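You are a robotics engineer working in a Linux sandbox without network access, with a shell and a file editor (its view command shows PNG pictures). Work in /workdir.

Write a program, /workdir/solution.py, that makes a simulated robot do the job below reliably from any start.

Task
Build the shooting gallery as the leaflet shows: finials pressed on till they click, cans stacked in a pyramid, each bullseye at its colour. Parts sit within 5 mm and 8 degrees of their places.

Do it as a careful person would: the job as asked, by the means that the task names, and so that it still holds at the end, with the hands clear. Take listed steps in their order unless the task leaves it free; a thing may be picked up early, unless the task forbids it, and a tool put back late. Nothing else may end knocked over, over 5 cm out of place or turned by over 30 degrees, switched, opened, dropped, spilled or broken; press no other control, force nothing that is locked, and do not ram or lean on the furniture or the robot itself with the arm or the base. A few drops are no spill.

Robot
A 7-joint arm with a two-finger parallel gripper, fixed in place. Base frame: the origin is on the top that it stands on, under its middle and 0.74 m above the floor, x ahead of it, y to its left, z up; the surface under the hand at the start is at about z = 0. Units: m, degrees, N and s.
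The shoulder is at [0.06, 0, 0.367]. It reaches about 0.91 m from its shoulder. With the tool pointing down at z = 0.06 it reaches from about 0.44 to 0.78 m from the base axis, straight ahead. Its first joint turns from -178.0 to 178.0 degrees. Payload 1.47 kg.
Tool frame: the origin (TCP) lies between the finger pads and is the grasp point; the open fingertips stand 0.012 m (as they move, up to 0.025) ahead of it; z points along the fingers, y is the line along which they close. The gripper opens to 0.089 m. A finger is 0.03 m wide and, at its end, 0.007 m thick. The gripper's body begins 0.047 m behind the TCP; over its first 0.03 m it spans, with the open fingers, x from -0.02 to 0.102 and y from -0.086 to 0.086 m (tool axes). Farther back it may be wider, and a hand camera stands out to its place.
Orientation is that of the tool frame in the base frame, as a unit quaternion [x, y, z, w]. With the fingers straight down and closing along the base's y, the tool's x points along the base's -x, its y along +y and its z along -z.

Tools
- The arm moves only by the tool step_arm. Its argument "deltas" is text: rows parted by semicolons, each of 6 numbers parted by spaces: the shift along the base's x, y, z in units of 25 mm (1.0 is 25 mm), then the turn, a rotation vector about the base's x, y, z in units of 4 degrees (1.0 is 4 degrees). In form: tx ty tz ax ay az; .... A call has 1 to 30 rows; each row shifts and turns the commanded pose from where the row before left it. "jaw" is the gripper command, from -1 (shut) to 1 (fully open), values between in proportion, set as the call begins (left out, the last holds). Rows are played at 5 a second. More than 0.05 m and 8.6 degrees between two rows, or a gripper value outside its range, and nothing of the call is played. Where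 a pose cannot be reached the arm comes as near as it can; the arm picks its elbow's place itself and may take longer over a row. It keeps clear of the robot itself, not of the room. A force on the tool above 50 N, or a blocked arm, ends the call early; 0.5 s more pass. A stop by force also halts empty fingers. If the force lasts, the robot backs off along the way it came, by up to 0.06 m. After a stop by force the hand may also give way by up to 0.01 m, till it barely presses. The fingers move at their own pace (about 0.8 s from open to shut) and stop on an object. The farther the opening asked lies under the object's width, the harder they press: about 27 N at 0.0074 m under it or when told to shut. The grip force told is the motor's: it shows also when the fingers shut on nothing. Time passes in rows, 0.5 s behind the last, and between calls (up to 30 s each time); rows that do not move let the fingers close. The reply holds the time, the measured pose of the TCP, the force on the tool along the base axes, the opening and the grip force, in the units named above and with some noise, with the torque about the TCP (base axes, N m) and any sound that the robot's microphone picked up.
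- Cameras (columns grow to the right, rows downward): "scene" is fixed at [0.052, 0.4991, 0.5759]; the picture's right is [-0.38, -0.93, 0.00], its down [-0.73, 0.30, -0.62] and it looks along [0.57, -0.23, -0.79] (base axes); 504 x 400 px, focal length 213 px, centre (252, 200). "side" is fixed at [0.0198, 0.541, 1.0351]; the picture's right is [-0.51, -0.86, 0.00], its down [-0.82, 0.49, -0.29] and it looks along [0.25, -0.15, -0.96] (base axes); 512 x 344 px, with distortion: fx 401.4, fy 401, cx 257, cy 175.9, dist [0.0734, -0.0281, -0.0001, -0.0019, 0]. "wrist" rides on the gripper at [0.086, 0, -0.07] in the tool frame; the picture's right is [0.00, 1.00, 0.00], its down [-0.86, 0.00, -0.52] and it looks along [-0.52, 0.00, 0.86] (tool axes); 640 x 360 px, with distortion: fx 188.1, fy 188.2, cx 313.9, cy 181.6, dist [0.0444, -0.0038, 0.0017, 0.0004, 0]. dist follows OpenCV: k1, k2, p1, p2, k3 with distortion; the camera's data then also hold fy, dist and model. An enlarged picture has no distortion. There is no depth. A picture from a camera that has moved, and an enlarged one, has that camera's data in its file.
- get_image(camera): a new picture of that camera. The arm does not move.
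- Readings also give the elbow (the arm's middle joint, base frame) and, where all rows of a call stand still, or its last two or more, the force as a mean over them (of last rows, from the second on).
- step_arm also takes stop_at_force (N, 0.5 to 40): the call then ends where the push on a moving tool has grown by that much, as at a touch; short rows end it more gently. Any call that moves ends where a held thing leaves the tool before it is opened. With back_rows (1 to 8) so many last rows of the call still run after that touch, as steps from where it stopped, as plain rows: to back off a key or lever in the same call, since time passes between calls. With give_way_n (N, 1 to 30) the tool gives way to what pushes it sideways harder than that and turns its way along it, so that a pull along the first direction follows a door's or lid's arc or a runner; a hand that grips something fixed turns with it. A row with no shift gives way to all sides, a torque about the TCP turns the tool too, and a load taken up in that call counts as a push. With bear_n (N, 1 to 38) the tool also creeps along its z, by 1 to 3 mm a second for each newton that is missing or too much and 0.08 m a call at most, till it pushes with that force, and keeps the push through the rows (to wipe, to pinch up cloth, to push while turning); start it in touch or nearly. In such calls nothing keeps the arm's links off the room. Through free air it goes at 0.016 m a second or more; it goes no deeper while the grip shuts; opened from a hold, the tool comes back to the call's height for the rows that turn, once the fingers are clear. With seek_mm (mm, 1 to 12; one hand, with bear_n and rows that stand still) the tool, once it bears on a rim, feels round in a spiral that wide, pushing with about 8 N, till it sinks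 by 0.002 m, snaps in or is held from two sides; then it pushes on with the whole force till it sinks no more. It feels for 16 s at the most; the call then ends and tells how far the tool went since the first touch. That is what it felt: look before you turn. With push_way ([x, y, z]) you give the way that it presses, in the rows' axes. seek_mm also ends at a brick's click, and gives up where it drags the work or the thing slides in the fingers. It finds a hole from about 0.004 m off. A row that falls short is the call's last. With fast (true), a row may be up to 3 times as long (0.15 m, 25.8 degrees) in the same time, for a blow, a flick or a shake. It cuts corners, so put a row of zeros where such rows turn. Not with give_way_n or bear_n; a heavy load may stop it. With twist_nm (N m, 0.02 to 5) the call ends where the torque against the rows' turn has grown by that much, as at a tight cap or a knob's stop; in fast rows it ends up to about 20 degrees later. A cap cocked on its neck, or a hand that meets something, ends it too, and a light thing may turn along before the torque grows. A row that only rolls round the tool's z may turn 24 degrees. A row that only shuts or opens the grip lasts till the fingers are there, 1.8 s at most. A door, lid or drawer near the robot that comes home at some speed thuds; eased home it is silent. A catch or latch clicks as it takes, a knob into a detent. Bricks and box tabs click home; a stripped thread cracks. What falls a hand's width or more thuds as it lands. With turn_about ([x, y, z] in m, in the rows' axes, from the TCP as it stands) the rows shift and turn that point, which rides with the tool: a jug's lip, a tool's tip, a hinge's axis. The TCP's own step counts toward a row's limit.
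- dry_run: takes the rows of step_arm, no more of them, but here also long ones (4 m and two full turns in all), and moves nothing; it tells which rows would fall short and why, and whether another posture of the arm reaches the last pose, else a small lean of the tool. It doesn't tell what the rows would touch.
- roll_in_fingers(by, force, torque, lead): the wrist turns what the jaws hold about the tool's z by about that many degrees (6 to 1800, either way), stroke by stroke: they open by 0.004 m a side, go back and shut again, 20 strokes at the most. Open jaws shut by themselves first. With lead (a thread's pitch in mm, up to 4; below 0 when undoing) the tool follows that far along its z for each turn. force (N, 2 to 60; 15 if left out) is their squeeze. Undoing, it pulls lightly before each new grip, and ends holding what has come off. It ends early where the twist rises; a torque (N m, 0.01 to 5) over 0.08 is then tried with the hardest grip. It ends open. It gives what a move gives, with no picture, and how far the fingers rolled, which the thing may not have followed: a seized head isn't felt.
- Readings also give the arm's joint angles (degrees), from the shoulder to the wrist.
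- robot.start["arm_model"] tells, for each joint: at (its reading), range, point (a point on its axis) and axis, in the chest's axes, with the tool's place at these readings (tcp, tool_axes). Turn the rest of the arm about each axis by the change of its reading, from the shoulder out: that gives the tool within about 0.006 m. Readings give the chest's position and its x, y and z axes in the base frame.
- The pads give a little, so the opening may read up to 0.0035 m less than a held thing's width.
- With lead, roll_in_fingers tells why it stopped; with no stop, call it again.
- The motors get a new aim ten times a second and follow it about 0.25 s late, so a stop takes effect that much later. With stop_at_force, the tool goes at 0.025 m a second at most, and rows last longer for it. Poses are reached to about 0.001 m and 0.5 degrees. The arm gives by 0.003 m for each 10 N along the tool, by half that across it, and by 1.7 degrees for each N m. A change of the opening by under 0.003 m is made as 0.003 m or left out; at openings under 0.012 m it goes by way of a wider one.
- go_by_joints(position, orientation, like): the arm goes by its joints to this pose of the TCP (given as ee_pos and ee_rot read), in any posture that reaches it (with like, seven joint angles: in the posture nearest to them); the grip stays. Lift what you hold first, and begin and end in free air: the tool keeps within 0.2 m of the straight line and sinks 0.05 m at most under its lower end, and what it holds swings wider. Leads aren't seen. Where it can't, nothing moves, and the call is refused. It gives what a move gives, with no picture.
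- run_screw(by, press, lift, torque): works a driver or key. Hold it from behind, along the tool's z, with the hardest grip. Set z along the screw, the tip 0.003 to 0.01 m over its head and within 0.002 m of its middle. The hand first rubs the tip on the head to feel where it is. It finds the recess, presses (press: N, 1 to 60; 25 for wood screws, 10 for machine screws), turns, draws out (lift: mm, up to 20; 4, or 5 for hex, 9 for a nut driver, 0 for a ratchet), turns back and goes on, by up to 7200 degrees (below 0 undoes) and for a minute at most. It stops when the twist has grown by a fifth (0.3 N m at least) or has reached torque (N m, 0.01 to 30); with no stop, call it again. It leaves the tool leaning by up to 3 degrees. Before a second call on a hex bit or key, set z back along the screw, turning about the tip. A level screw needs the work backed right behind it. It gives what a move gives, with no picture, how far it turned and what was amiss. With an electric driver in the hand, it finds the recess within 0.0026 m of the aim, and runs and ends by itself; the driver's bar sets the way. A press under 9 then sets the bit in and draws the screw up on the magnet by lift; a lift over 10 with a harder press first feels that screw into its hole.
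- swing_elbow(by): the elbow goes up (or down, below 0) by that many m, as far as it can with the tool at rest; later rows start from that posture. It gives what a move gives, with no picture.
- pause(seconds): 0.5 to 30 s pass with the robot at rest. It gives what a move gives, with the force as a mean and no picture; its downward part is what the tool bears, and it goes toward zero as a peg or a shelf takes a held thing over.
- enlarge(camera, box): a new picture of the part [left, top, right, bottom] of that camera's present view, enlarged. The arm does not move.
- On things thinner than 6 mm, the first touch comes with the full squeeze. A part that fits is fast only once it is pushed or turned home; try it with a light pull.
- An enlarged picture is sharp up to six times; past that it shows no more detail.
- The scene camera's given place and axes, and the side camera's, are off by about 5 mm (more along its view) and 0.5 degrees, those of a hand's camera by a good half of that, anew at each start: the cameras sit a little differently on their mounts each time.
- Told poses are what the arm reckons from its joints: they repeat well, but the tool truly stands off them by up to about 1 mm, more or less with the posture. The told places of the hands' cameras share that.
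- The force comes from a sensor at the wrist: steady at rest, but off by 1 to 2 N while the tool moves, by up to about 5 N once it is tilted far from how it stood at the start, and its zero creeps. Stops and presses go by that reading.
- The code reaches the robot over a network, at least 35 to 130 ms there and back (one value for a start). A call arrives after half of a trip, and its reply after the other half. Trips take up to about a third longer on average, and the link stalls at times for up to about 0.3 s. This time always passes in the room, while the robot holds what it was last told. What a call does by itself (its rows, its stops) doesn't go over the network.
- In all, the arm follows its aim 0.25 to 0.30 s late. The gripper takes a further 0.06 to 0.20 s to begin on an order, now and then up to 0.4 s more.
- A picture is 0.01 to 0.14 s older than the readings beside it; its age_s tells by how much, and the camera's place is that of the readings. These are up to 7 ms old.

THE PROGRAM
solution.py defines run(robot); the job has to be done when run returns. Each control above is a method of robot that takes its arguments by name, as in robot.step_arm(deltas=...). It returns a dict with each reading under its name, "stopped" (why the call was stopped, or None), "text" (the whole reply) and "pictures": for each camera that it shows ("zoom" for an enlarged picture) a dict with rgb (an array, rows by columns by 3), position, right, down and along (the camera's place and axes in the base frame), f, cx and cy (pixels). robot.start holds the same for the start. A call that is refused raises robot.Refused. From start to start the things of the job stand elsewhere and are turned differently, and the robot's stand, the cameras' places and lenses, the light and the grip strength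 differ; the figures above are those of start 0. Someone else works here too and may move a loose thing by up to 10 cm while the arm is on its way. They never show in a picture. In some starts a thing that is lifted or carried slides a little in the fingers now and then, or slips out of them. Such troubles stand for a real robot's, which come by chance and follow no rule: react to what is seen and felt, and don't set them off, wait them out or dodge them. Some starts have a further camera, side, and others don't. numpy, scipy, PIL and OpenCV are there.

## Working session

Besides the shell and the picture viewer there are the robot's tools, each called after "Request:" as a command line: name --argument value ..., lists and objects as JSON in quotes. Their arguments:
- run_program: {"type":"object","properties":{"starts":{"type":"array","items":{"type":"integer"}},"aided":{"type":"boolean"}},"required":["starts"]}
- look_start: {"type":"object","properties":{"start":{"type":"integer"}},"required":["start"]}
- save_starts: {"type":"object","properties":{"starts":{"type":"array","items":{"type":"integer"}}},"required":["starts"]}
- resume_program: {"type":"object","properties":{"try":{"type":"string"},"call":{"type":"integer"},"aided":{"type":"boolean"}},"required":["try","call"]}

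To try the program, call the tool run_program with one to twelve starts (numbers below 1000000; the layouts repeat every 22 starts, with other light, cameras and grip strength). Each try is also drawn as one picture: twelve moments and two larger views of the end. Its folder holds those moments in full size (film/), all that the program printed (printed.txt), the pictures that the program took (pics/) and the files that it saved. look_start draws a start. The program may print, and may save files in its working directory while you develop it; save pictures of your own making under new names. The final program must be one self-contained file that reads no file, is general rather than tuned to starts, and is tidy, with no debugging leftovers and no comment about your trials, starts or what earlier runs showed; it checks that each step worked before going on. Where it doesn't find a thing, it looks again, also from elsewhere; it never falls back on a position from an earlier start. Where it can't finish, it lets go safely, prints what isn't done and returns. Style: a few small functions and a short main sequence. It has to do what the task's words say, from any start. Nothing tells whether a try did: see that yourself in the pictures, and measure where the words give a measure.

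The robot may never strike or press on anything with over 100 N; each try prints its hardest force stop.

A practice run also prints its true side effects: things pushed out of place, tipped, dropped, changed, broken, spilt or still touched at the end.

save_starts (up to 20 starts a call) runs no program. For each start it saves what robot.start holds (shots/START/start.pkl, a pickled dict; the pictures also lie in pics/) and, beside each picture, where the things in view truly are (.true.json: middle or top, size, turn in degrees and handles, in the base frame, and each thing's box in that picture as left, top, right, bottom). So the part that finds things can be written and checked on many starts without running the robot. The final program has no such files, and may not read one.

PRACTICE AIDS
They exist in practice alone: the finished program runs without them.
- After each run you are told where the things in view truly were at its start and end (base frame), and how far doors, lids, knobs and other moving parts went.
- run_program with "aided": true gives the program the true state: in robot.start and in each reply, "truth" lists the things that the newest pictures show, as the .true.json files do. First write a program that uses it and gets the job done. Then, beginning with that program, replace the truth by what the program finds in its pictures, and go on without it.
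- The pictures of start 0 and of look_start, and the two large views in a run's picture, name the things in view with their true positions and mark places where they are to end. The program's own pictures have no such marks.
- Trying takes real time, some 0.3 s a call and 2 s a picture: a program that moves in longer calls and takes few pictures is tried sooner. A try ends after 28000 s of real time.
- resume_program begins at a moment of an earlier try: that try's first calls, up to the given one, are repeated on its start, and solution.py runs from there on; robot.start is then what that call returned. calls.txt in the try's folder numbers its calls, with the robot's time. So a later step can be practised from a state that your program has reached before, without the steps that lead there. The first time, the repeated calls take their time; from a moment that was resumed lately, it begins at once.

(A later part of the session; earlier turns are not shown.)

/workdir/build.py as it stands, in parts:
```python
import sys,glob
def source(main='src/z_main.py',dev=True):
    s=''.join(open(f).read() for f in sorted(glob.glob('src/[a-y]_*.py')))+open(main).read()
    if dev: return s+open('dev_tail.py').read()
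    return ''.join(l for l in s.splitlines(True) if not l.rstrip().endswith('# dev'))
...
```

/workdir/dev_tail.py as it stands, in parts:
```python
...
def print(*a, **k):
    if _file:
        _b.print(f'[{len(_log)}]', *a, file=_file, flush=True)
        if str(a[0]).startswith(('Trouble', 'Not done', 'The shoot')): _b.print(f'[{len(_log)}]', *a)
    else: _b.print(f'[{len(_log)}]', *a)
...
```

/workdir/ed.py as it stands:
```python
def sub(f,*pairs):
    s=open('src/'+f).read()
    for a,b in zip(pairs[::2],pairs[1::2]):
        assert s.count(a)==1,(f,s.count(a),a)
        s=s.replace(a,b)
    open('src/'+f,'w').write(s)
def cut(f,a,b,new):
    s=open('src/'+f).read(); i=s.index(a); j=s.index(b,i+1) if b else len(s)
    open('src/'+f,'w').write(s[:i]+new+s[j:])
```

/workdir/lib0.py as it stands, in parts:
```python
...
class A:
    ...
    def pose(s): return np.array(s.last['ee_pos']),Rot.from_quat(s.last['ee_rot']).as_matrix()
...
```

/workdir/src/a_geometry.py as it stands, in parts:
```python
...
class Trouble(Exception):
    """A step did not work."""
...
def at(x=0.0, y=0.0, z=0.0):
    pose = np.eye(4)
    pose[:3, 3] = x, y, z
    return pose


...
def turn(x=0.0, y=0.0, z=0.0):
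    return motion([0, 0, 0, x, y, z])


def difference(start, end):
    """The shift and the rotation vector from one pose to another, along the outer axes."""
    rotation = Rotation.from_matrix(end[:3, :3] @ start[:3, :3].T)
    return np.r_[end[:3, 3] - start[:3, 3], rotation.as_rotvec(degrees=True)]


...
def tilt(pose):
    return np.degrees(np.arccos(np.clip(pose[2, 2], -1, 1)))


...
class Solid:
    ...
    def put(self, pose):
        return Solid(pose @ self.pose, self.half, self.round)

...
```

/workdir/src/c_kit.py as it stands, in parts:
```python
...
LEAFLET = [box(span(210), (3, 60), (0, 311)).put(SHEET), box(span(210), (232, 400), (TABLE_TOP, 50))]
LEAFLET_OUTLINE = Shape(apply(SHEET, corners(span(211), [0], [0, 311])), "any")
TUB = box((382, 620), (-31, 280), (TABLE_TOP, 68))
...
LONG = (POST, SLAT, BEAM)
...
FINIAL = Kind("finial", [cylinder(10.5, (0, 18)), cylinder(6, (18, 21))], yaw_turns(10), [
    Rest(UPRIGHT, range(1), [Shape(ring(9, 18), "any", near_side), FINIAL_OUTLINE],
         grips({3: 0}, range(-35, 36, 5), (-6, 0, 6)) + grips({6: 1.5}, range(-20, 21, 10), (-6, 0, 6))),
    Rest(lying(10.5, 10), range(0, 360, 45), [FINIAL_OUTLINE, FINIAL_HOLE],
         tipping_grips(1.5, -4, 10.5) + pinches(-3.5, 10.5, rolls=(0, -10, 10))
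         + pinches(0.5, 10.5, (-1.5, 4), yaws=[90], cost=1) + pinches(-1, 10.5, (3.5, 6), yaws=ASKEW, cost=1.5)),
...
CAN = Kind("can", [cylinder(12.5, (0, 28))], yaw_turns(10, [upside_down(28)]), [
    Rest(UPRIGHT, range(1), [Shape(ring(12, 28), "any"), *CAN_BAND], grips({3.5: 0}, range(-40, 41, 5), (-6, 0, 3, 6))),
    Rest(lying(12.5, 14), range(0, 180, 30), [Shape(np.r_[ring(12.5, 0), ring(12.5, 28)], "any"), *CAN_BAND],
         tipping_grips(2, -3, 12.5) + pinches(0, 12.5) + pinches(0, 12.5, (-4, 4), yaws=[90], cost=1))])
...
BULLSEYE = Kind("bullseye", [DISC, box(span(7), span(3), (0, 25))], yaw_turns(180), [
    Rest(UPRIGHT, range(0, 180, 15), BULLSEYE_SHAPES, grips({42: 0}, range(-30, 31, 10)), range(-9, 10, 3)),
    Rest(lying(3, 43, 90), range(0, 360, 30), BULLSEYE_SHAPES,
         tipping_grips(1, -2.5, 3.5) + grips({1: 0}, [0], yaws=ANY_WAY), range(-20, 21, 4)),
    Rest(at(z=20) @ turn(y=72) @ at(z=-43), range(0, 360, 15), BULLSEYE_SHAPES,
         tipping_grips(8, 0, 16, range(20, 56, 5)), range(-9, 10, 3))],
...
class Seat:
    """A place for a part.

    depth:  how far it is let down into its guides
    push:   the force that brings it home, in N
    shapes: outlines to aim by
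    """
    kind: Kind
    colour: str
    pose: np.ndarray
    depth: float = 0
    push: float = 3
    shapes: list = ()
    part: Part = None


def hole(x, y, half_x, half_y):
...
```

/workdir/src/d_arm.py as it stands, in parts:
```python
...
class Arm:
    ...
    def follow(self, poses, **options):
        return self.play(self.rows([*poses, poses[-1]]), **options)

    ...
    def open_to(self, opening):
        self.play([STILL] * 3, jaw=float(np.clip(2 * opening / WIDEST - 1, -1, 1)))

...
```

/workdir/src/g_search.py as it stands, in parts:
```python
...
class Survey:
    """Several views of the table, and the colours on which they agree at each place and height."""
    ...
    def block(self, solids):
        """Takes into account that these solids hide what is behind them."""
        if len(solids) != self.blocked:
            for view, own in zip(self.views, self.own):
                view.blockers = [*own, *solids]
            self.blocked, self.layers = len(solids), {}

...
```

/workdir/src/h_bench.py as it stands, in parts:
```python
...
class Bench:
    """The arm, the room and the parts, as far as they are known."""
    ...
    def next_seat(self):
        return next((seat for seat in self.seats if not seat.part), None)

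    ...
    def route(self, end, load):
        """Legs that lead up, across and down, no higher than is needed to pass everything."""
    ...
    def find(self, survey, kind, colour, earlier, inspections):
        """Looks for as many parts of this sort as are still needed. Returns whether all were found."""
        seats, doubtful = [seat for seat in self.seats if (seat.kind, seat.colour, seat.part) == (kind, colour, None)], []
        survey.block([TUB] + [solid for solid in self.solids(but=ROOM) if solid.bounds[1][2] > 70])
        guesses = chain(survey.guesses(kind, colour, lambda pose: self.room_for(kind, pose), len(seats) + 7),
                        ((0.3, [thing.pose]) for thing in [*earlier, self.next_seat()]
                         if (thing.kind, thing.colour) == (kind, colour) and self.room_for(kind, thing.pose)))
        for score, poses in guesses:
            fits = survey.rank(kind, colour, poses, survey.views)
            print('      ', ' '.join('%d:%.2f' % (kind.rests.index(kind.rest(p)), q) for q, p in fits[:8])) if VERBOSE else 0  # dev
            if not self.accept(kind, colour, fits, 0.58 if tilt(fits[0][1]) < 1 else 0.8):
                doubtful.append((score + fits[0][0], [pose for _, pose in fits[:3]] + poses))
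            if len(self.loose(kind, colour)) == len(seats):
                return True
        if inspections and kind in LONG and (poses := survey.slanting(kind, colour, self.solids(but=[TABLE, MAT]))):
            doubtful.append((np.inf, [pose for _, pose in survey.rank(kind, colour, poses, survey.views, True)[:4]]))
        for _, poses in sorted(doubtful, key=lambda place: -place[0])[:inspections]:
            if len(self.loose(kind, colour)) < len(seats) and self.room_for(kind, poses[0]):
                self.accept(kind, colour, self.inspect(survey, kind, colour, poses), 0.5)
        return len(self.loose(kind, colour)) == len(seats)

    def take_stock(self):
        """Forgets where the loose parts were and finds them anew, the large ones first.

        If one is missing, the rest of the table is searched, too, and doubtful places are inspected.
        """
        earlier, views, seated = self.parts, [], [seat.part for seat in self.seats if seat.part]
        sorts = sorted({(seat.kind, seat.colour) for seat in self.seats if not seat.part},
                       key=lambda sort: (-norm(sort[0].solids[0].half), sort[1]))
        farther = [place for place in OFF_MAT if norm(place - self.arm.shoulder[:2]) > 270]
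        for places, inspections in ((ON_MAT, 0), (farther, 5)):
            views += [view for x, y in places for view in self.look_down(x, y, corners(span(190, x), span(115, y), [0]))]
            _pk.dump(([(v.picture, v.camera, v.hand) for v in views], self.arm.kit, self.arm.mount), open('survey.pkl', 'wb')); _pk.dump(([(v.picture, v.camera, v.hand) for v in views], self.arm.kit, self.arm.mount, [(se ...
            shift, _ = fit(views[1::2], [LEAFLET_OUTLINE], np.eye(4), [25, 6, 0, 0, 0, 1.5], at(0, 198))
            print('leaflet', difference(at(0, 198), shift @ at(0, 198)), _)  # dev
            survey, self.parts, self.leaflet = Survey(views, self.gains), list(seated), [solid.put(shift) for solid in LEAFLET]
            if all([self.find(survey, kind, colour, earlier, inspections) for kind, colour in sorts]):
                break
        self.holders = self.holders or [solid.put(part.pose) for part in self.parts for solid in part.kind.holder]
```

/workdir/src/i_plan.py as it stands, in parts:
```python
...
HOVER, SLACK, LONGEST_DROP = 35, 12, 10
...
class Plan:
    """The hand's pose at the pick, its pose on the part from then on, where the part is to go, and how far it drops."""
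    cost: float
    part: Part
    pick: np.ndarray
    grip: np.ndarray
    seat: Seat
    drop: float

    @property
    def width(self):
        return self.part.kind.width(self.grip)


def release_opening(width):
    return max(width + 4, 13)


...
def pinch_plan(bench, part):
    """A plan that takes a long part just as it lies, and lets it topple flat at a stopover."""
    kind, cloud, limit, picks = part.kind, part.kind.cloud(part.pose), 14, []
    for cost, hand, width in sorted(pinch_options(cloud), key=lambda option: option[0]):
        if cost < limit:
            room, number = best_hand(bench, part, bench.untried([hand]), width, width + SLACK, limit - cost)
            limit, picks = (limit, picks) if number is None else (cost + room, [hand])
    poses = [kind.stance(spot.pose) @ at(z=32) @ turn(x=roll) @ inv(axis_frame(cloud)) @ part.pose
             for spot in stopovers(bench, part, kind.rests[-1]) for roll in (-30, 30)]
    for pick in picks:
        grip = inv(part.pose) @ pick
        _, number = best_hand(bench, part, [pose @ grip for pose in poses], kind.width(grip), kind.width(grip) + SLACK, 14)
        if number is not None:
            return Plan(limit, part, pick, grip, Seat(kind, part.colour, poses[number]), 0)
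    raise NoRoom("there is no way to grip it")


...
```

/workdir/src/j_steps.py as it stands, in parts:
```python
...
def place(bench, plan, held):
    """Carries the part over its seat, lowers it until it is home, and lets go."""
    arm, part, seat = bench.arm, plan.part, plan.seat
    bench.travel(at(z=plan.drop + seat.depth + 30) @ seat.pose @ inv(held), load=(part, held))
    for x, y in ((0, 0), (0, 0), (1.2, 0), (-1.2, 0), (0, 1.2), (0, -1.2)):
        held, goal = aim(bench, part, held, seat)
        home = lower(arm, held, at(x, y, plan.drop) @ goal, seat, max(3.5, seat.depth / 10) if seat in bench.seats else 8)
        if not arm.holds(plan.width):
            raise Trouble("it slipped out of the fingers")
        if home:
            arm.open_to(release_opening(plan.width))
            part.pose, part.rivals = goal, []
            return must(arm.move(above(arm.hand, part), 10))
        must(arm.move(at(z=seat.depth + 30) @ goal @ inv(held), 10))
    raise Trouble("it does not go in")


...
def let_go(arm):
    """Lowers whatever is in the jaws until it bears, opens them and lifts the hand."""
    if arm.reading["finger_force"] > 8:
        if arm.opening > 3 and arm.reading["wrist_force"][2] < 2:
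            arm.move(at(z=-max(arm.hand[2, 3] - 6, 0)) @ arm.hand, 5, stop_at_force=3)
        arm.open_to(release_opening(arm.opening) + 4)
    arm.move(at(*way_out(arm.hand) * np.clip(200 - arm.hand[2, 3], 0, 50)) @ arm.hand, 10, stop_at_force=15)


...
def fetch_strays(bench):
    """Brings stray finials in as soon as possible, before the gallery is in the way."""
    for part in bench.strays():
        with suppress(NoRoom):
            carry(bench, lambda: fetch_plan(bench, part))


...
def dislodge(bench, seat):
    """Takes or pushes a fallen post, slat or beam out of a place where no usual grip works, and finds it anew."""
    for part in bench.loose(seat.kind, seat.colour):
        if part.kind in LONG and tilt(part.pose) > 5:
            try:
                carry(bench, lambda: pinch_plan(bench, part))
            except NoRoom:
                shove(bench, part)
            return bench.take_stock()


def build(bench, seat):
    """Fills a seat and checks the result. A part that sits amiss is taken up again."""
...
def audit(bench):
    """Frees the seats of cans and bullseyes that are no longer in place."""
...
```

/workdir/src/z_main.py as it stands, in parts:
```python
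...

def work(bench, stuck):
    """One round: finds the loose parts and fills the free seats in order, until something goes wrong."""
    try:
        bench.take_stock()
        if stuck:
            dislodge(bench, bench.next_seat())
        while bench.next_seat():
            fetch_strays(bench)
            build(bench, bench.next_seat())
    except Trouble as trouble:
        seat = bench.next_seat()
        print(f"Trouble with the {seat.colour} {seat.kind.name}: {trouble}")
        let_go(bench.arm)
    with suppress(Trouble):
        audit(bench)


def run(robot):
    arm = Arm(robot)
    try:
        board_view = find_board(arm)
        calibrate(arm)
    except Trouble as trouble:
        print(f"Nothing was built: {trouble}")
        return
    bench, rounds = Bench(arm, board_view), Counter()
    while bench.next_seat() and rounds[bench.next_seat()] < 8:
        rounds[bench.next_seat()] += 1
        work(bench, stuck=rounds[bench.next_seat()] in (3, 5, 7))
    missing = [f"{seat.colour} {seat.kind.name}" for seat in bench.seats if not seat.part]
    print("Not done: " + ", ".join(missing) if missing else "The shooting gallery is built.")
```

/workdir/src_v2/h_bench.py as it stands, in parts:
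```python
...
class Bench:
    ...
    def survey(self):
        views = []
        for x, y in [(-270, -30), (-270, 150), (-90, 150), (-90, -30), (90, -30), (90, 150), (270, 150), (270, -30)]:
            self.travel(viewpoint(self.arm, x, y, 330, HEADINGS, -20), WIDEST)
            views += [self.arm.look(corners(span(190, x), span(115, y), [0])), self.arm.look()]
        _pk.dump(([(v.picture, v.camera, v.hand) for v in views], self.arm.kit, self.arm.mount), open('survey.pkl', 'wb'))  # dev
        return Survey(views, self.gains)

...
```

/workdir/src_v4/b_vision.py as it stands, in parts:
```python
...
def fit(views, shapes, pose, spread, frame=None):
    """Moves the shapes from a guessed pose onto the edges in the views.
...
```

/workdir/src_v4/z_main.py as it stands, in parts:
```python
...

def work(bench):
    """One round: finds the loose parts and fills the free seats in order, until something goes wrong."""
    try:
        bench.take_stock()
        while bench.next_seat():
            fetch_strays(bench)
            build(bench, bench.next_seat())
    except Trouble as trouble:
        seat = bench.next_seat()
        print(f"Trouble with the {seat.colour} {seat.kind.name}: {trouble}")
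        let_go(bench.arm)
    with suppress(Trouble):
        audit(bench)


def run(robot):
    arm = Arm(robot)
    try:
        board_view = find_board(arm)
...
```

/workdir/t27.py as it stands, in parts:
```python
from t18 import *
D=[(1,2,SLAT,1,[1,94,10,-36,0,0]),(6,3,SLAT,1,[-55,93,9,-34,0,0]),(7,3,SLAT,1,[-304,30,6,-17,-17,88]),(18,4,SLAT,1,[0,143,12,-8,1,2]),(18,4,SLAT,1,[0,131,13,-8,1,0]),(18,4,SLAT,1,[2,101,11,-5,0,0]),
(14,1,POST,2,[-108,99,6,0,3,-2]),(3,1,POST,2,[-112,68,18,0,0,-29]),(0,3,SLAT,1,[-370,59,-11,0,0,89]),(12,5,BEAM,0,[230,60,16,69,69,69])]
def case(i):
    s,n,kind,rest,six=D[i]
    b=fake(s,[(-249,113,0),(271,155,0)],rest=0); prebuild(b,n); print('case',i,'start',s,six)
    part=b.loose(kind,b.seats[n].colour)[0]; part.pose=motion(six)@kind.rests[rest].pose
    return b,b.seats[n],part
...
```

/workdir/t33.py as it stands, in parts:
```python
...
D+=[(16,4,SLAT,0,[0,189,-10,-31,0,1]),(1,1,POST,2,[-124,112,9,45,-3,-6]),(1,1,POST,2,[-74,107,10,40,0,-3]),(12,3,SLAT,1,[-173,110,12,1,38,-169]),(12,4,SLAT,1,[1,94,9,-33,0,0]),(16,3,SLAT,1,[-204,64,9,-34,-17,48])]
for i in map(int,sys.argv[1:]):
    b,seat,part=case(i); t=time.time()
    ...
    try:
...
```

```bash
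cd /workdir && cp -r src src_v5 && python3 - <<'E'
from ed import *
sub('c_kit.py','''    shapes: outlines to aim by
    """''','''    shapes: outlines to aim by
    rounds: how often the work has been taken up at this seat
    """''','''    part: Part = None
''','''    part: Part = None
    rounds: int = 0
''')
sub('h_bench.py','''        survey.block([TUB]''','''        wary = any(seat.rounds > 1 for seat in seats)
        survey.block([TUB]''','''0.58 if tilt(fits[0][1]) < 1 else 0.8''','''0.8 if wary or tilt(fits[0][1]) > 1 else 0.58''',
'''            shift, _ = fit(views[1::2], [LEAFLET_OUTLINE], np.eye(4), [25, 6, 0, 0, 0, 1.5], at(0, 198))
            print('leaflet', difference(at(0, 198), shift @ at(0, 198)), _)  # dev
            survey, self.parts, self.leaflet = Survey(views, self.gains), list(seated), [solid.put(shift) for solid in LEAFLET]
''','''            shift, quality = fit(views[1::2], [LEAFLET_OUTLINE], np.eye(4), [25, 6, 0, 0, 0, 1.5], at(0, 198))
            print('leaflet', difference(at(0, 198), shift @ at(0, 198)), quality)  # dev
            if quality > 0.6 or not earlier:
                self.leaflet = [solid.put(shift) for solid in LEAFLET]
            survey, self.parts = Survey(views, self.gains), list(seated)
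''')
sub('i_plan.py','''    """The hand's pose at the pick, its pose on the part from then on, where the part is to go, and how far it drops."""
''','''    """A way to carry a part to a seat.

    pick: the hand's pose as it closes
    grip: its pose on the part from then on
    drop: how far above the seat the part is let go
    gape: by how much the jaws then open
    """
''','''    drop: float

''','''    drop: float
    gape: float = 4

''','''def release_opening(width):
    return max(width + 4, 13)''','''def release_opening(width, gape=4):
    return max(width + gape, 13)''',
'''kind.width(grip), kind.width(grip) + SLACK, 14)
        if number is not None:
            return Plan(limit, part, pick, grip, Seat(kind, part.colour, poses[number]), 0)''','''kind.width(grip), kind.width(grip) + 40, 14)
        if number is not None:
            return Plan(limit, part, pick, grip, Seat(kind, part.colour, poses[number]), 0, 40)''',
'at(z=32) @ turn(x=roll)','at(z=38) @ turn(x=roll)')
sub('j_steps.py','arm.open_to(release_opening(plan.width))','arm.open_to(release_opening(plan.width, plan.gape))',
'release_opening(arm.opening) + 4)','release_opening(arm.opening, 8))',
'if part.kind in LONG and tilt(part.pose) > 5:','if part.kind in LONG and (tilt(part.pose) > 5 or part.pose[2, 3] < -5):')
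cut('z_main.py','def work','def run','''def work(bench):
    """One round: finds the loose parts and fills the free seats in order, until something goes wrong."""
    try:
        bench.take_stock()
        if bench.next_seat().rounds in (3, 5, 7):
            dislodge(bench, bench.next_seat())
        while bench.next_seat():
            fetch_strays(bench)
            build(bench, bench.next_seat())
    except Trouble as trouble:
        seat = bench.next_seat()
        print(f"Trouble with the {seat.colour} {seat.kind.name}: {trouble}")
        let_go(bench.arm)
    with suppress(Trouble):
        audit(bench)


''')
sub('z_main.py','''    bench, rounds = Bench(arm, board_view), Counter()
    while bench.next_seat() and rounds[bench.next_seat()] < 8:
        rounds[bench.next_seat()] += 1
        work(bench, stuck=rounds[bench.next_seat()] in (3, 5, 7))
''','''    bench = Bench(arm, board_view)
    while (seat := bench.next_seat()) and seat.rounds < 8:
        seat.rounds += 1
        work(bench)
''')
E
grep -n "Counter" src/*.py dev_tail.py x/drop_tail.py; sed -n 1,30p src/a_geometry.py; cat dv.py | head -20; cat t18.py | head -30
```

```text
src/a_geometry.py:8:from collections import Counter
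x/drop_tail.py:3:_place, _count = place, Counter()
"""Builds the shooting gallery of the leaflet.

Lengths are in mm and angles in degrees; poses are 4x4 matrices.
Kit frame:  origin on the mat under the middle of the base board, x to the right, y to the back.
Part frame: origin in the middle of the part's underside, z up.
Hand frame: origin between the shut fingertips, x toward the camera, y along the jaws, z toward the wrist.
"""
from collections import Counter
from contextlib import suppress
from dataclasses import dataclass
from functools import cached_property, lru_cache
from itertools import chain, permutations, product, takewhile

import cv2
import numpy as np
from numpy.linalg import inv, norm
from scipy.ndimage import grey_dilation, map_coordinates, maximum_filter
from scipy.optimize import least_squares
from scipy.spatial.transform import Rotation


class Trouble(Exception):
    """A step did not work."""


class NoRoom(Trouble):
    """The hand cannot get to where it should go."""


def must(stop):
import build,pickle,glob,time,sys,json
exec(build.source("x/empty.py",dev=True).split("# ---------------------------------------------------------------- dev wrapper")[0])
from pk import mont
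np.set_printoptions(precision=2,suppress=True,linewidth=170)
def survey_of(d):
    V,k,m=pickle.load(open(d if d.endswith('.pkl') else d+'/survey.pkl','rb'))
    return [View(p,c,h,[s.put(h) for s in (*finger_solids(89),box((-20,27),span(89),(70,165)))]) for p,c,h in V],k,m
def draw(v,shapes,pose,im=None):
    im=v.picture['rgb'].copy() if im is None else im
    for m in gather([v],shapes,pose,0.8):
        s,ok=nearest_edges(m)
        for u,a,o in zip(m.pixels,s,ok): cv2.circle(im,tuple(np.rint(u).astype(int).tolist()),1,(0,255,0) if o and abs(a)<2.5*np.hypot(.12*m.scale,.5) else (255,0,255),-1)
    return im
SV=sorted(glob.glob('runs/00[78]*'))
import os
def load(d):
    start,log=pickle.load(open(d+'/calls.pkl','rb'))
    files=[f for f in sorted(glob.glob(d+'/pics/*.png')) if not os.path.basename(f).startswith('000_')]
    return start,log,files
class Refused(Exception): pass
from t7 import *
import t7
def sim2(b,seat):
    for _ in range(4):
        t=time.time()
        try: pl=make_plan(b,seat)
        except Trouble as e: print('TROUBLE',e,'%.1fs'%(time.time()-t)); return
        rt=go(b,above(pl.pick,pl.part),pl.width+SLACK); b.arm.hand=at(z=18)@pl.pick
        rt+=go(b,at(z=pl.drop+pl.seat.depth+30)@pl.seat.pose@pl.grip,pl.width,(pl.part,inv(pl.grip)))
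        show(b,pl,seat,t,rt); pl.part.pose=pl.seat.pose; b.arm.hand=above(pl.seat.pose@pl.grip,pl.part); b.arm.opening=release_opening(pl.width)
        if pl.seat is seat: return
if __name__=='__main__':
  for s,n,six in [(15,3,[-308,27,5,13,14,89]),(0,3,[-308,27,5,13,14,89]),(5,4,[0,-175,-11,0,0,10]),(2,2,[-30,-50,18,0,0,5]),(8,4,[0,125,0,0,0,3])]:
    b=fake(s,[(-249,113,0),(271,155,0)],rest=0); prebuild(b,n); print('start',s)
    b.loose(SLAT,b.seats[n].colour)[0].pose=motion(six)@FLAT; sim2(b,b.seats[n])
```

```bash
cd /workdir && python3 - <<'E'
from ed import *
sub('a_geometry.py','from collections import Counter\n','')
E
sed -i 's/^_place, _count = place, Counter()/from collections import Counter\n_place, _count = place, Counter()/' x/drop_tail.py
cat > x/small_tail.py <<'E'


from collections import Counter
_place, _count = place, Counter()
def place(bench, plan, held):
    arm, seat = bench.arm, plan.seat
    rnd = np.random.default_rng(int(abs(arm.mount[0, 3]) * 1e4) + 1000 * (bench.seats.index(seat) if seat in bench.seats else 0))
    if seat in bench.seats and not _count[seat] and rnd.uniform() < {FINIAL: 0.4, CAN: 0.25, BULLSEYE: 0.45}.get(seat.kind, 0):
        _count[seat] += 1
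        legs = bench.route(at(z=plan.drop + seat.depth + 30) @ seat.pose @ inv(held), (plan.part, held))
        poses = legs[0] + legs[1] + legs[2]
        n = max(1, int(len(poses) * rnd.uniform(0.15, 0.95)))
        arm.follow(poses[:n]); arm.open_to(plan.width + 14)
        print('Trouble: test drop', plan.part.kind.name, difference(np.eye(4), arm.hand @ held).round())
        raise Trouble('test')
    return _place(bench, plan, held)
E
cat src/z_main.py x/small_tail.py > x/small.py && python3 build.py x/small.py && python3 t33.py 8 9 10 2>&1 | tail; timeout 550 python3 t7.py -q 1 11 2>&1 | tail -8
```

```text
1849 lines
case 8 start 0 [-370, 59, -11, 0, 0, 89]
   no usual | no pinch 1s there is no way to push it clear 1s
case 9 start 12 [230, 60, 16, 69, 69, 69]
   no usual | pinch c1.5 [236.  30.  20.] tilt 0 w 12 to [ 270. -177.   30.]   0s
case 10 start 16 [0, 189, -10, -31, 0, 1]
   no usual | no pinch 1s | shove [-133.  194.   13.] [ 87. 198.  13.] 91 15  1s
start 1 [ 335. -237.  356.]
FETCH finial white r 1 c6.7 | pick [-356.  243.    2.] yaw 164 tilt 40 st 2 gap 4.7 | place [-293. -182.   -0.] yaw 115 tilt 40 gap 30 1.3s  
beam red r 0 c4.5 | pick [335.  61.   5.] yaw 90 tilt 9 st 84 gap 7.3 | place seat yaw 180 tilt 0 gap 13.8 1.2s  route(0/55,0,0.99,19.0)
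start 11 [ 395. -227.  356.]
finial white TROUBLE there is no way to grip it [array([-352.,  233.,   -1.])] 1.5s
```

```bash
cd /workdir && grep -E "find beam" runs/025_start1/log.txt runs/025_start15/log.txt | tail -2 | cut -c1-150; grep -E "find beam" runs/025_start1/log.txt | tail -1; sed -i 's/^for i in map(int,sys.argv\[1:\]):/D+=[(1,5,BEAM,0,[368,60,-11,0,0,90]),(15,5,BEAM,0,[367,30,-11,0,0,90]),(7,5,BEAM,0,[-159,-175,4,-90,0,0])]\nfor i in map(int,sys.argv[1:]):/' t33.py && python3 t33.py 16 17 18
```

```text
runs/025_start15/log.txt:[752] find beam red 0.81 rest 0 [371.  81. -11.   0.   0.  90.]  rivals 0
runs/025_start15/log.txt:[794] find beam red 0.74 rest 0 [372.  81. -11.   0.  -0.  90.]  rivals 0
[1387] find beam red 0.66 rest 0 [370.  82. -11.   0.   0.  90.]  rivals 0
case 16 start 1 [368, 60, -11, 0, 0, 90]
   no usual | no pinch 1s | shove [370. 218.   5.] [370. 158.   5.] 0 45  1s
case 17 start 15 [367, 30, -11, 0, 0, 90]
   no usual | no pinch 1s | shove [369. 188.   5.] [369. 148.   5.] 0 45  1s
case 18 start 7 [-159, -175, 4, -90, 0, 0]
   no usual | pinch c0.8 [-159. -169.    8.] tilt 0 w 12 to [-180. -177.   30.]   0s
```

Request:
run_program --starts '[77,70,71,74,66,69,80,86]'

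```text
start 77: the program ran to its end; ended at 1157 s after 618 calls; force stops 0; side effects: none; picture: runs/026_start77/film.png
truly, at the start (base frame, m): grooved post middle [0.423, 0.605, 0.086], turned -90.0 degrees; grooved post middle [0.423, 0.185, 0.086], turned 90.0 degrees; green back slat middle [0.41, 0.395, 0.029], turned -90.0 degrees; teal back slat middle [0.313, 0.73, 0.029], turned 0.0 degrees; blue back slat middle [0.45, 0.395, 0.029], turned -90.0 degrees; red roof beam middle [0.313, 0.06, 0.017], turned 0.0 degrees; yellow bullseye middle [0.223, 0.67, 0.043], turned -90.0 degrees; red bullseye middle [0.323, 0.598, 0.043], turned -90.0 degrees; blue bullseye middle [0.323, 0.67, 0.043], turned -90.0 degrees; green bullseye middle [0.223, 0.598, 0.043], turned -90.0 degrees; orange toy can middle [0.368, 0.199, 0.025], turned -94.0 degrees; orange toy can middle [0.32, 0.165, 0.025], turned 46.0 degrees; orange toy can middle [0.275, 0.213, 0.025], turned -141.0 degrees; orange toy can middle [0.293, 0.104, 0.025], turned 72.0 degrees; orange toy can middle [0.208, 0.192, 0.025], turned -90.0 degrees; orange toy can middle [0.208, 0.126, 0.025], turned -90.0 degrees
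truly, at the end (base frame, m): grooved post middle [0.342, 0.275, 0.089], turned 90.0 degrees; grooved post middle [0.342, 0.515, 0.089], turned -90.0 degrees; green back slat middle [0.342, 0.395, 0.047], turned -90.0 degrees; teal back slat middle [0.342, 0.394, 0.083], turned 90.0 degrees; blue back slat middle [0.342, 0.394, 0.119], turned -90.0 degrees; red roof beam middle [0.343, 0.396, 0.145], turned 90.0 degrees; yellow bullseye middle [0.223, 0.67, 0.043], turned -90.0 degrees; red bullseye middle [0.323, 0.598, 0.043], turned -90.0 degrees; blue bullseye middle [0.323, 0.67, 0.043], turned -90.0 degrees; green bullseye middle [0.223, 0.598, 0.043], turned -90.0 degrees; orange toy can middle [0.368, 0.199, 0.025], turned -94.0 degrees; orange toy can middle [0.32, 0.165, 0.025], turned 46.0 degrees; orange toy can middle [0.275, 0.213, 0.025], turned -141.0 degrees; orange toy can middle [0.293, 0.104, 0.025], turned 72.0 degrees; orange toy can middle [0.208, 0.192, 0.025], turned -90.0 degrees; orange toy can middle [0.208, 0.126, 0.025], turned -90.0 degrees
[244] Trouble with the white finial: it is not where it should be
[320] Trouble with the white finial: there is no way to grip it
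[358] Trouble with the white finial: there is no way to grip it
[395] Trouble with the white finial: there is no way to grip it
[432] Trouble with the white finial: there is no way to grip it
[469] Trouble with the white finial: there is no way to grip it
[506] Trouble with the white finial: there is no way to grip it
[543] Trouble with the white finial: there is no way to grip it
[580] Trouble with the white finial: there is no way to grip it
[617] Trouble with the white finial: there is no way to grip it
[618] Not done: white finial, orange can, orange can, orange can, orange can, orange can, orange can, yellow bullseye, red bullseye, blue bullseye, green bullseye
calls 618 pictures 200 real s 1088

start 70: the program ran to its end; ended at 2710 s after 1475 calls; force stops 0; side effects: none; picture: runs/026_start70/film.png
truly, at the start (base frame, m): grooved post middle [0.605, -0.373, 0.086], turned -180.0 degrees; grooved post middle [0.185, -0.373, 0.086], turned 0.0 degrees; green back slat middle [0.395, -0.36, 0.029], turned 180.0 degrees; teal back slat middle [0.73, -0.263, 0.029], turned -90.0 degrees; blue back slat middle [0.395, -0.4, 0.029], turned 180.0 degrees; red roof beam middle [0.06, -0.263, 0.017], turned -90.0 degrees; yellow bullseye middle [0.67, -0.173, 0.043], turned 180.0 degrees; red bullseye middle [0.598, -0.273, 0.043], turned 180.0 degrees; blue bullseye middle [0.67, -0.273, 0.043], turned 180.0 degrees; green bullseye middle [0.598, -0.173, 0.043], turned 180.0 degrees; orange toy can middle [0.18, -0.318, 0.025], turned 58.0 degrees; orange toy can middle [0.121, -0.348, 0.025], turned -93.0 degrees; orange toy can middle [0.192, -0.228, 0.025], turned 180.0 degrees; orange toy can middle [0.126, -0.228, 0.025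], turned 180.0 degrees; orange toy can middle [0.192, -0.158, 0.025], turned 180.0 degrees; orange toy can middle [0.126, -0.158, 0.025], turned 180.0 degrees
truly, at the end (base frame, m): grooved post middle [0.515, -0.292, 0.089], turned -180.0 degrees; grooved post middle [0.275, -0.292, 0.089], turned 0.0 degrees; green back slat middle [0.395, -0.293, 0.047], turned 180.0 degrees; teal back slat middle [0.396, -0.292, 0.083], turned 0.0 degrees; blue back slat middle [0.396, -0.292, 0.119], turned -180.0 degrees; red roof beam middle [0.395, -0.292, 0.145], turned 0.0 degrees; yellow bullseye middle [0.486, -0.186, 0.046], turned -179.0 degrees; red bullseye middle [0.419, -0.199, 0.045], turned 179.0 degrees; blue bullseye middle [0.67, -0.273, 0.043], turned 180.0 degrees; green bullseye middle [0.598, -0.173, 0.043], turned 180.0 degrees; orange toy can middle [0.394, -0.237, 0.061], turned -172.0 degrees; orange toy can middle [0.395, -0.235, 0.117], turned -103.0 degrees; orange toy can middle [0.365, -0.237, 0.061], turned -20.0 degrees; orange toy can middle [0.38, -0.237, 0.089], turned -50.0 degrees; orange toy can middle [0.424, -0.237, 0.061], turned -154.0 degrees; orange toy can middle [0.41, -0.236, 0.089], turned -60.0 degrees
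[313] Trouble: test drop finial [190. 111. 182.  -0.  -0.   5.]
[313] Trouble with the white finial: test
[451] Trouble with the orange can: it is not where it should be
[674] Trouble: test drop bullseye [-57. -38.  78.   0.  -0.  -0.]
[674] Trouble with the red bullseye: test
[774] Trouble with the red bullseye: there is no way to grip it
[872] Trouble with the red bullseye: there is no way to grip it
[971] Trouble with the red bullseye: there is no way to grip it
[1069] Trouble with the red bullseye: there is no way to grip it
[1167] Trouble with the red bullseye: there is no way to grip it
[1265] Trouble with the red bullseye: there is no way to grip it
[1364] Trouble with the red bullseye: there is no way to grip it
[1463] Trouble with the red bullseye: there is no way to grip it
[1475] Not done: red bullseye, blue bullseye, green bullseye
calls 1475 pictures 471 real s 1728

start 71: the program ran to its end; ended at 3707 s after 2044 calls; force stops 0; side effects: none; picture: runs/026_start71/film.png
truly, at the start (base frame, m): grooved post middle [0.366, 0.232, 0.086], turned -45.0 degrees; grooved post middle [0.663, -0.065, 0.086], turned 135.0 degrees; green back slat middle [0.506, 0.074, 0.029], turned -45.0 degrees; teal back slat middle [0.2, 0.243, 0.029], turned 45.0 degrees; blue back slat middle [0.534, 0.103, 0.029], turned -45.0 degrees; red roof beam middle [0.674, -0.231, 0.017], turned 45.0 degrees; yellow bullseye middle [0.179, 0.136, 0.043], turned -45.0 degrees; red bullseye middle [0.301, 0.156, 0.043], turned -45.0 degrees; blue bullseye middle [0.25, 0.207, 0.043], turned -45.0 degrees; green bullseye middle [0.23, 0.086, 0.043], turned -45.0 degrees; orange toy can middle [0.605, -0.113, 0.025], turned -45.0 degrees; orange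 toy can middle [0.68, -0.163, 0.025], turned -4.0 degrees; orange toy can middle [0.556, -0.163, 0.025], turned -45.0 degrees; orange toy can middle [0.618, -0.209, 0.025], turned 122.0 degrees; orange toy can middle [0.506, -0.212, 0.025], turned -45.0 degrees; orange toy can middle [0.553, -0.259, 0.025], turned -45.0 degrees
truly, at the end (base frame, m): grooved post middle [0.373, 0.111, 0.089], turned -45.0 degrees; grooved post middle [0.543, -0.059, 0.089], turned 135.0 degrees; green back slat middle [0.458, 0.026, 0.047], turned -45.0 degrees; teal back slat middle [0.459, 0.026, 0.083], turned -45.0 degrees; blue back slat middle [0.458, 0.026, 0.119], turned -45.0 degrees; red roof beam middle [0.459, 0.026, 0.145], turned -45.0 degrees; yellow bullseye middle [0.235, 0.056, 0.027], turned -158.0 degrees; red bullseye middle [0.298, 0.154, 0.043], turned -46.0 degrees; blue bullseye middle [0.25, 0.207, 0.043], turned -45.0 degrees; green bullseye middle [0.23, 0.086, 0.043], turned -45.0 degrees; orange toy can middle [0.418, -0.014, 0.061], turned -35.0 degrees; orange toy can middle [0.419, -0.014, 0.117], turned 56.0 degrees; orange toy can middle [0.397, 0.007, 0.061], turned 16.0 degrees; orange toy can middle [0.429, -0.024, 0.089], turned -8.0 degrees; orange toy can middle [0.439, -0.034, 0.061], turned 72.0 degrees; orange toy can middle [0.408, -0.003, 0.089], turned 26.0 degrees
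[308] Trouble: test drop finial [-181.   70.  182.   -0.    0.   29.]
[308] Trouble with the white finial: test
[415] Trouble with the white finial: it slipped out of the fingers
[631] Trouble: test drop can [154. -49.  80.   6. -43.  72.]
[631] Trouble with the orange can: test
[890] Trouble: test drop bullseye [-168.  -57.   78.    4.    3.   74.]
[890] Trouble with the yellow bullseye: test
[1031] Trouble with the yellow bullseye: there is no way to grip it
[1173] Trouble with the yellow bullseye: there is no way to grip it
[1318] Trouble with the yellow bullseye: there is no way to grip it
[1459] Trouble with the yellow bullseye: there is no way to grip it
[1601] Trouble with the yellow bullseye: there is no way to grip it
[1745] Trouble with the yellow bullseye: there is no way to grip it
[1890] Trouble with the yellow bullseye: there is no way to grip it
[2032] Trouble with the yellow bullseye: there is no way to grip it
[2044] Not done: yellow bullseye, red bullseye, blue bullseye, green bullseye
calls 2044 pictures 614 real s 2273

start 74: the program ran to its end; ended at 2180 s after 1159 calls; force stops 0; side effects: none; picture: runs/026_start74/film.png
truly, at the start (base frame, m): grooved post middle [0.727, 0.129, 0.086], turned -135.0 degrees; grooved post middle [0.43, -0.168, 0.086], turned 45.0 degrees; green back slat middle [0.569, -0.011, 0.029], turned -135.0 degrees; teal back slat middle [0.738, 0.295, 0.029], turned -45.0 degrees; blue back slat middle [0.597, -0.039, 0.029], turned -135.0 degrees; red roof beam middle [0.264, -0.179, 0.017], turned -45.0 degrees; yellow bullseye middle [0.632, 0.316, 0.043], turned -135.0 degrees; red bullseye middle [0.651, 0.194, 0.043], turned -135.0 degrees; blue bullseye middle [0.702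, 0.245, 0.043], turned -135.0 degrees; green bullseye middle [0.581, 0.265, 0.043], turned -135.0 degrees; orange toy can middle [0.455, -0.115, 0.025], turned 148.0 degrees; orange toy can middle [0.354, -0.106, 0.025], turned -58.0 degrees; orange toy can middle [0.325, -0.031, 0.025], turned 42.0 degrees; orange toy can middle [0.301, -0.132, 0.025], turned -131.0 degrees; orange toy can middle [0.283, -0.011, 0.025], turned -135.0 degrees; orange toy can middle [0.236, -0.058, 0.025], turned -135.0 degrees
truly, at the end (base frame, m): grooved post middle [0.606, 0.122, 0.089], turned -135.0 degrees; grooved post middle [0.436, -0.048, 0.089], turned 45.0 degrees; green back slat middle [0.521, 0.037, 0.047], turned -135.0 degrees; teal back slat middle [0.521, 0.037, 0.083], turned 45.0 degrees; blue back slat middle [0.521, 0.037, 0.119], turned -135.0 degrees; red roof beam middle [0.522, 0.037, 0.145], turned 45.0 degrees; yellow bullseye middle [0.632, 0.316, 0.043], turned -135.0 degrees; red bullseye middle [0.651, 0.194, 0.043], turned -135.0 degrees; blue bullseye middle [0.702, 0.245, 0.043], turned -135.0 degrees; green bullseye middle [0.581, 0.265, 0.043], turned -135.0 degrees; orange toy can middle [0.455, -0.115, 0.025], turned 148.0 degrees; orange toy can middle [0.354, -0.106, 0.025], turned -58.0 degrees; orange toy can middle [0.325, -0.031, 0.025], turned 42.0 degrees; orange toy can middle [0.301, -0.132, 0.025], turned -131.0 degrees; orange toy can middle [0.283, -0.011, 0.025], turned -135.0 degrees; orange toy can middle [0.236, -0.058, 0.025], turned -135.0 degrees
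[349] Trouble: test drop finial [126.  55. 181.  13. -15.  -0.]
[349] Trouble with the white finial: test
[448] Trouble with the white finial: none was found
[559] Trouble with the white finial: none was found
[646] Trouble with the white finial: none was found
[742] Trouble with the white finial: none was found
[836] Trouble with the white finial: none was found
[933] Trouble with the white finial: none was found
[1045] Trouble with the white finial: none was found
[1158] Trouble with the white finial: none was found
[1159] Not done: white finial, orange can, orange can, orange can, orange can, orange can, orange can, yellow bullseye, red bullseye, blue bullseye, green bullseye
calls 1159 pictures 410 real s 1850

start 66: the program ran to its end; ended at 2392 s after 1444 calls; force stops 0; side effects: none; picture: runs/026_start66/film.png
truly, at the start (base frame, m): grooved post middle [0.423, 0.605, 0.086], turned -90.0 degrees; grooved post middle [0.423, 0.185, 0.086], turned 90.0 degrees; green back slat middle [0.41, 0.395, 0.029], turned -90.0 degrees; teal back slat middle [0.313, 0.73, 0.029], turned 0.0 degrees; blue back slat middle [0.45, 0.395, 0.029], turned -90.0 degrees; red roof beam middle [0.313, 0.06, 0.017], turned 0.0 degrees; yellow bullseye middle [0.223, 0.67, 0.043], turned -90.0 degrees; red bullseye middle [0.323, 0.598, 0.043], turned -90.0 degrees; blue bullseye middle [0.323, 0.67, 0.043], turned -90.0 degrees; green bullseye middle [0.223, 0.598, 0.043], turned -90.0 degrees; orange toy can middle [0.334, 0.203, 0.025], turned -13.0 degrees; orange toy can middle [0.342, 0.104, 0.025], turned -89.0 degrees; orange toy can middle [0.258, 0.217, 0.025], turned 163.0 degrees; orange toy can middle [0.278, 0.126, 0.025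], turned -90.0 degrees; orange toy can middle [0.208, 0.192, 0.025], turned -90.0 degrees; orange toy can middle [0.208, 0.126, 0.025], turned -90.0 degrees
truly, at the end (base frame, m): grooved post middle [0.342, 0.515, 0.089], turned -90.0 degrees; grooved post middle [0.342, 0.275, 0.089], turned 90.0 degrees; green back slat middle [0.343, 0.395, 0.047], turned -90.0 degrees; teal back slat middle [0.342, 0.395, 0.083], turned 90.0 degrees; blue back slat middle [0.342, 0.396, 0.119], turned -90.0 degrees; red roof beam middle [0.343, 0.396, 0.145], turned 90.0 degrees; yellow bullseye middle [0.236, 0.485, 0.046], turned -90.0 degrees; red bullseye middle [0.236, 0.426, 0.046], turned -89.0 degrees; blue bullseye middle [0.306, 0.588, 0.027], turned -91.0 degrees; green bullseye middle [0.223, 0.598, 0.043], turned -90.0 degrees; orange toy can middle [0.286, 0.395, 0.061], turned 137.0 degrees; orange toy can middle [0.286, 0.395, 0.117], turned -109.0 degrees; orange toy can middle [0.286, 0.366, 0.061], turned -127.0 degrees; orange toy can middle [0.286, 0.38, 0.089], turned 30.0 degrees; orange toy can middle [0.286, 0.423, 0.061], turned -50.0 degrees; orange toy can middle [0.286, 0.41, 0.089], turned 0.0 degrees
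[287] Trouble: test drop finial [228.  89.  34.   0.   0. -10.]
[287] Trouble with the white finial: test
[602] Trouble: test drop bullseye [-220.   20.   78.   -0.    0.   -0.]
[602] Trouble with the blue bullseye: test
[705] Trouble with the blue bullseye: there is no way to grip it
[808] Trouble with the blue bullseye: there is no way to grip it
[910] Trouble with the blue bullseye: there is no way to grip it
[1013] Trouble with the blue bullseye: there is no way to grip it
[1115] Trouble with the blue bullseye: there is no way to grip it
[1220] Trouble with the blue bullseye: there is no way to grip it
[1327] Trouble with the blue bullseye: there is no way to grip it
[1430] Trouble with the blue bullseye: there is no way to grip it
[1444] Not done: blue bullseye, green bullseye
calls 1444 pictures 461 real s 1575

start 69: the program ran to its end; ended at 1860 s after 1026 calls; force stops 0; side effects: none; picture: runs/026_start69/film.png
truly, at the start (base frame, m): grooved post middle [0.605, -0.423, 0.086], turned -180.0 degrees; grooved post middle [0.185, -0.423, 0.086], turned 0.0 degrees; green back slat middle [0.395, -0.41, 0.029], turned 180.0 degrees; teal back slat middle [0.73, -0.313, 0.029], turned -90.0 degrees; blue back slat middle [0.395, -0.45, 0.029], turned 180.0 degrees; red roof beam middle [0.06, -0.313, 0.017], turned -90.0 degrees; yellow bullseye middle [0.67, -0.223, 0.043], turned 180.0 degrees; red bullseye middle [0.598, -0.323, 0.043], turned 180.0 degrees; blue bullseye middle [0.67, -0.323, 0.043], turned 180.0 degrees; green bullseye middle [0.598, -0.223, 0.043], turned 180.0 degrees; orange toy can middle [0.186, -0.334, 0.025], turned 135.0 degrees; orange toy can middle [0.123, -0.372, 0.025], turned 180.0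 degrees; orange toy can middle [0.192, -0.278, 0.025], turned 180.0 degrees; orange toy can middle [0.126, -0.278, 0.025], turned 180.0 degrees; orange toy can middle [0.192, -0.208, 0.025], turned 180.0 degrees; orange toy can middle [0.126, -0.208, 0.025], turned 180.0 degrees
truly, at the end (base frame, m): grooved post middle [0.515, -0.342, 0.089], turned -180.0 degrees; grooved post middle [0.275, -0.342, 0.089], turned 0.0 degrees; green back slat middle [0.395, -0.342, 0.047], turned -180.0 degrees; teal back slat middle [0.394, -0.342, 0.083], turned 0.0 degrees; blue back slat middle [0.395, -0.342, 0.119], turned -180.0 degrees; red roof beam middle [0.396, -0.342, 0.145], turned 0.0 degrees; yellow bullseye middle [0.484, -0.236, 0.046], turned -180.0 degrees; red bullseye middle [0.425, -0.236, 0.046], turned -180.0 degrees; blue bullseye middle [0.365, -0.235, 0.046], turned -180.0 degrees; green bullseye middle [0.305, -0.236, 0.046], turned 180.0 degrees; orange toy can middle [0.394, -0.287, 0.061], turned -105.0 degrees; orange toy can middle [0.395, -0.286, 0.117], turned 160.0 degrees; orange toy can middle [0.366, -0.286, 0.061], turned -106.0 degrees; orange toy can middle [0.381, -0.287, 0.089], turned 100.0 degrees; orange toy can middle [0.424, -0.286, 0.061], turned -50.0 degrees; orange toy can middle [0.409, -0.286, 0.089], turned -80.0 degrees
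[323] Trouble: test drop can [145.  -8.  66.   0.  -0. -33.]
[323] Trouble with the orange can: test
[583] Trouble: test drop can [245.  75. 182.  -0.   0.   9.]
[583] Trouble with the orange can: test
[672] Trouble: test drop bullseye [-89. -53.  78.   0.   0.  -0.]
[672] Trouble with the yellow bullseye: test
[805] Trouble with the yellow bullseye: it is not where it should be
[1026] The shooting gallery is built.
calls 1026 pictures 246 real s 1312

start 80: the program ran to its end; ended at 1693 s after 880 calls; force stops 0; side effects: none; picture: runs/026_start80/film.png
truly, at the start (base frame, m): grooved post middle [0.555, -0.423, 0.086], turned -180.0 degrees; grooved post middle [0.135, -0.423, 0.086], turned 0.0 degrees; green back slat middle [0.345, -0.41, 0.029], turned 180.0 degrees; teal back slat middle [0.68, -0.313, 0.029], turned -90.0 degrees; blue back slat middle [0.345, -0.45, 0.029], turned 180.0 degrees; red roof beam middle [0.01, -0.313, 0.017], turned -90.0 degrees; yellow bullseye middle [0.62, -0.223, 0.043], turned 180.0 degrees; red bullseye middle [0.548, -0.323, 0.043], turned 180.0 degrees; blue bullseye middle [0.62, -0.323, 0.043], turned 180.0 degrees; green bullseye middle [0.548, -0.223, 0.043], turned 180.0 degrees; orange toy can middle [0.142, -0.348, 0.025], turned 180.0 degrees; orange toy can middle [0.088, -0.378, 0.025], turned 170.0 degrees; orange toy can middle [0.142, -0.278, 0.025], turned 180.0 degrees; orange toy can middle [0.053, -0.289, 0.025], turned 99.0 degrees; orange toy can middle [0.142, -0.208, 0.025], turned 180.0 degrees; orange toy can middle [0.076, -0.208, 0.025], turned 180.0 degrees
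truly, at the end (base frame, m): grooved post middle [0.465, -0.342, 0.089], turned -180.0 degrees; grooved post middle [0.225, -0.343, 0.089], turned 0.0 degrees; green back slat middle [0.345, -0.343, 0.047], turned -180.0 degrees; teal back slat middle [0.344, -0.342, 0.083], turned 0.0 degrees; blue back slat middle [0.345, -0.342, 0.119], turned -180.0 degrees; red roof beam middle [0.345, -0.343, 0.145], turned 0.0 degrees; yellow bullseye middle [0.435, -0.236, 0.046], turned -180.0 degrees; red bullseye middle [0.375, -0.236, 0.046], turned 180.0 degrees; blue bullseye middle [0.315, -0.236, 0.046], turned 180.0 degrees; green bullseye middle [0.255, -0.237, 0.046], turned 179.0 degrees; orange toy can middle [0.344, -0.288, 0.061], turned 0.0 degrees; orange toy can middle [0.33, -0.288, 0.089], turned 170.0 degrees; orange toy can middle [0.315, -0.288, 0.061], turned 113.0 degrees; orange toy can middle [0.345, -0.287, 0.117], turned 99.0 degrees; orange toy can middle [0.374, -0.287, 0.061], turned -169.0 degrees; orange toy can middle [0.359, -0.288, 0.089], turned -50.0 degrees
[244] Trouble: test drop finial [-138.   63.  183.    0.    0.    9.]
[244] Trouble with the white finial: test
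[427] Trouble: test drop can [204. -10.  18.  -0.  -0.  60.]
[427] Trouble with the orange can: test
[550] Trouble: test drop can [ 151.  -52.   95.   22.   42. -111.]
[550] Trouble with the orange can: test
[880] The shooting gallery is built.
calls 880 pictures 173 real s 1120

start 86: the program ran to its end; ended at 2309 s after 1258 calls; force stops 0; side effects: none; picture: runs/026_start86/film.png
truly, at the start (base frame, m): grooved post middle [0.605, -0.373, 0.086], turned -180.0 degrees; grooved post middle [0.185, -0.373, 0.086], turned 0.0 degrees; green back slat middle [0.395, -0.36, 0.029], turned 180.0 degrees; teal back slat middle [0.73, -0.263, 0.029], turned -90.0 degrees; blue back slat middle [0.395, -0.4, 0.029], turned 180.0 degrees; red roof beam middle [0.057, -0.381, 0.017], turned 94.0 degrees; yellow bullseye middle [0.67, -0.173, 0.043], turned 180.0 degrees; red bullseye middle [0.598, -0.273, 0.043], turned 180.0 degrees; blue bullseye middle [0.67, -0.273, 0.043], turned 180.0 degrees; green bullseye middle [0.598, -0.173, 0.043], turned 180.0 degrees; orange toy can middle [0.192, -0.298, 0.025], turned 180.0 degrees; orange toy can middle [0.126, -0.298, 0.025], turned 180.0 degrees; orange toy can middle [0.192, -0.228, 0.025], turned 180.0 degrees; orange toy can middle [0.126, -0.228, 0.025], turned 180.0 degrees; orange toy can middle [0.192, -0.158, 0.025], turned 180.0 degrees; orange toy can middle [0.126, -0.158, 0.025], turned 180.0 degrees
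truly, at the end (base frame, m): grooved post middle [0.515, -0.292, 0.089], turned -180.0 degrees; grooved post middle [0.275, -0.292, 0.089], turned 0.0 degrees; green back slat middle [0.395, -0.292, 0.047], turned -180.0 degrees; teal back slat middle [0.395, -0.292, 0.083], turned 0.0 degrees; blue back slat middle [0.395, -0.292, 0.119], turned -180.0 degrees; red roof beam middle [0.396, -0.292, 0.145], turned 180.0 degrees; yellow bullseye middle [0.485, -0.186, 0.046], turned 180.0 degrees; red bullseye middle [0.578, -0.293, 0.022], turned -116.0 degrees; blue bullseye middle [0.67, -0.273, 0.043], turned 180.0 degrees; green bullseye middle [0.598, -0.173, 0.043], turned 180.0 degrees; orange toy can middle [0.423, -0.236, 0.061], turned -89.0 degrees; orange toy can middle [0.409, -0.236, 0.089], turned -61.0 degrees; orange toy can middle [0.366, -0.237, 0.061], turned -20.0 degrees; orange toy can middle [0.38, -0.237, 0.089], turned -40.0 degrees; orange toy can middle [0.394, -0.236, 0.061], turned -140.0 degrees; orange toy can middle [0.395, -0.236, 0.117], turned -100.0 degrees
[244] Trouble: test drop finial [-302.   79.   92.    0.   -0.   30.]
[244] Trouble with the white finial: test
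[396] Trouble: test drop can [ 205.   68.  185.   25.   30. -136.]
[396] Trouble with the orange can: test
[649] Trouble: test drop bullseye [-163.   14.   78.   -0.   -0.   -0.]
[649] Trouble with the red bullseye: test
[747] Trouble with the red bullseye: there is no way to grip it
[797] Trouble with the red bullseye: there is no way to grip it
[848] Trouble with the red bullseye: there is no way to grip it
[899] Trouble with the red bullseye: there is no way to grip it
[998] Trouble with the red bullseye: there is no way to grip it
[1048] Trouble with the red bullseye: there is no way to grip it
[1148] Trouble with the red bullseye: there is no way to grip it
[1246] Trouble with the red bullseye: there is no way to grip it
[1258] Not done: red bullseye, blue bullseye, green bullseye
calls 1258 pictures 388 real s 1590
```

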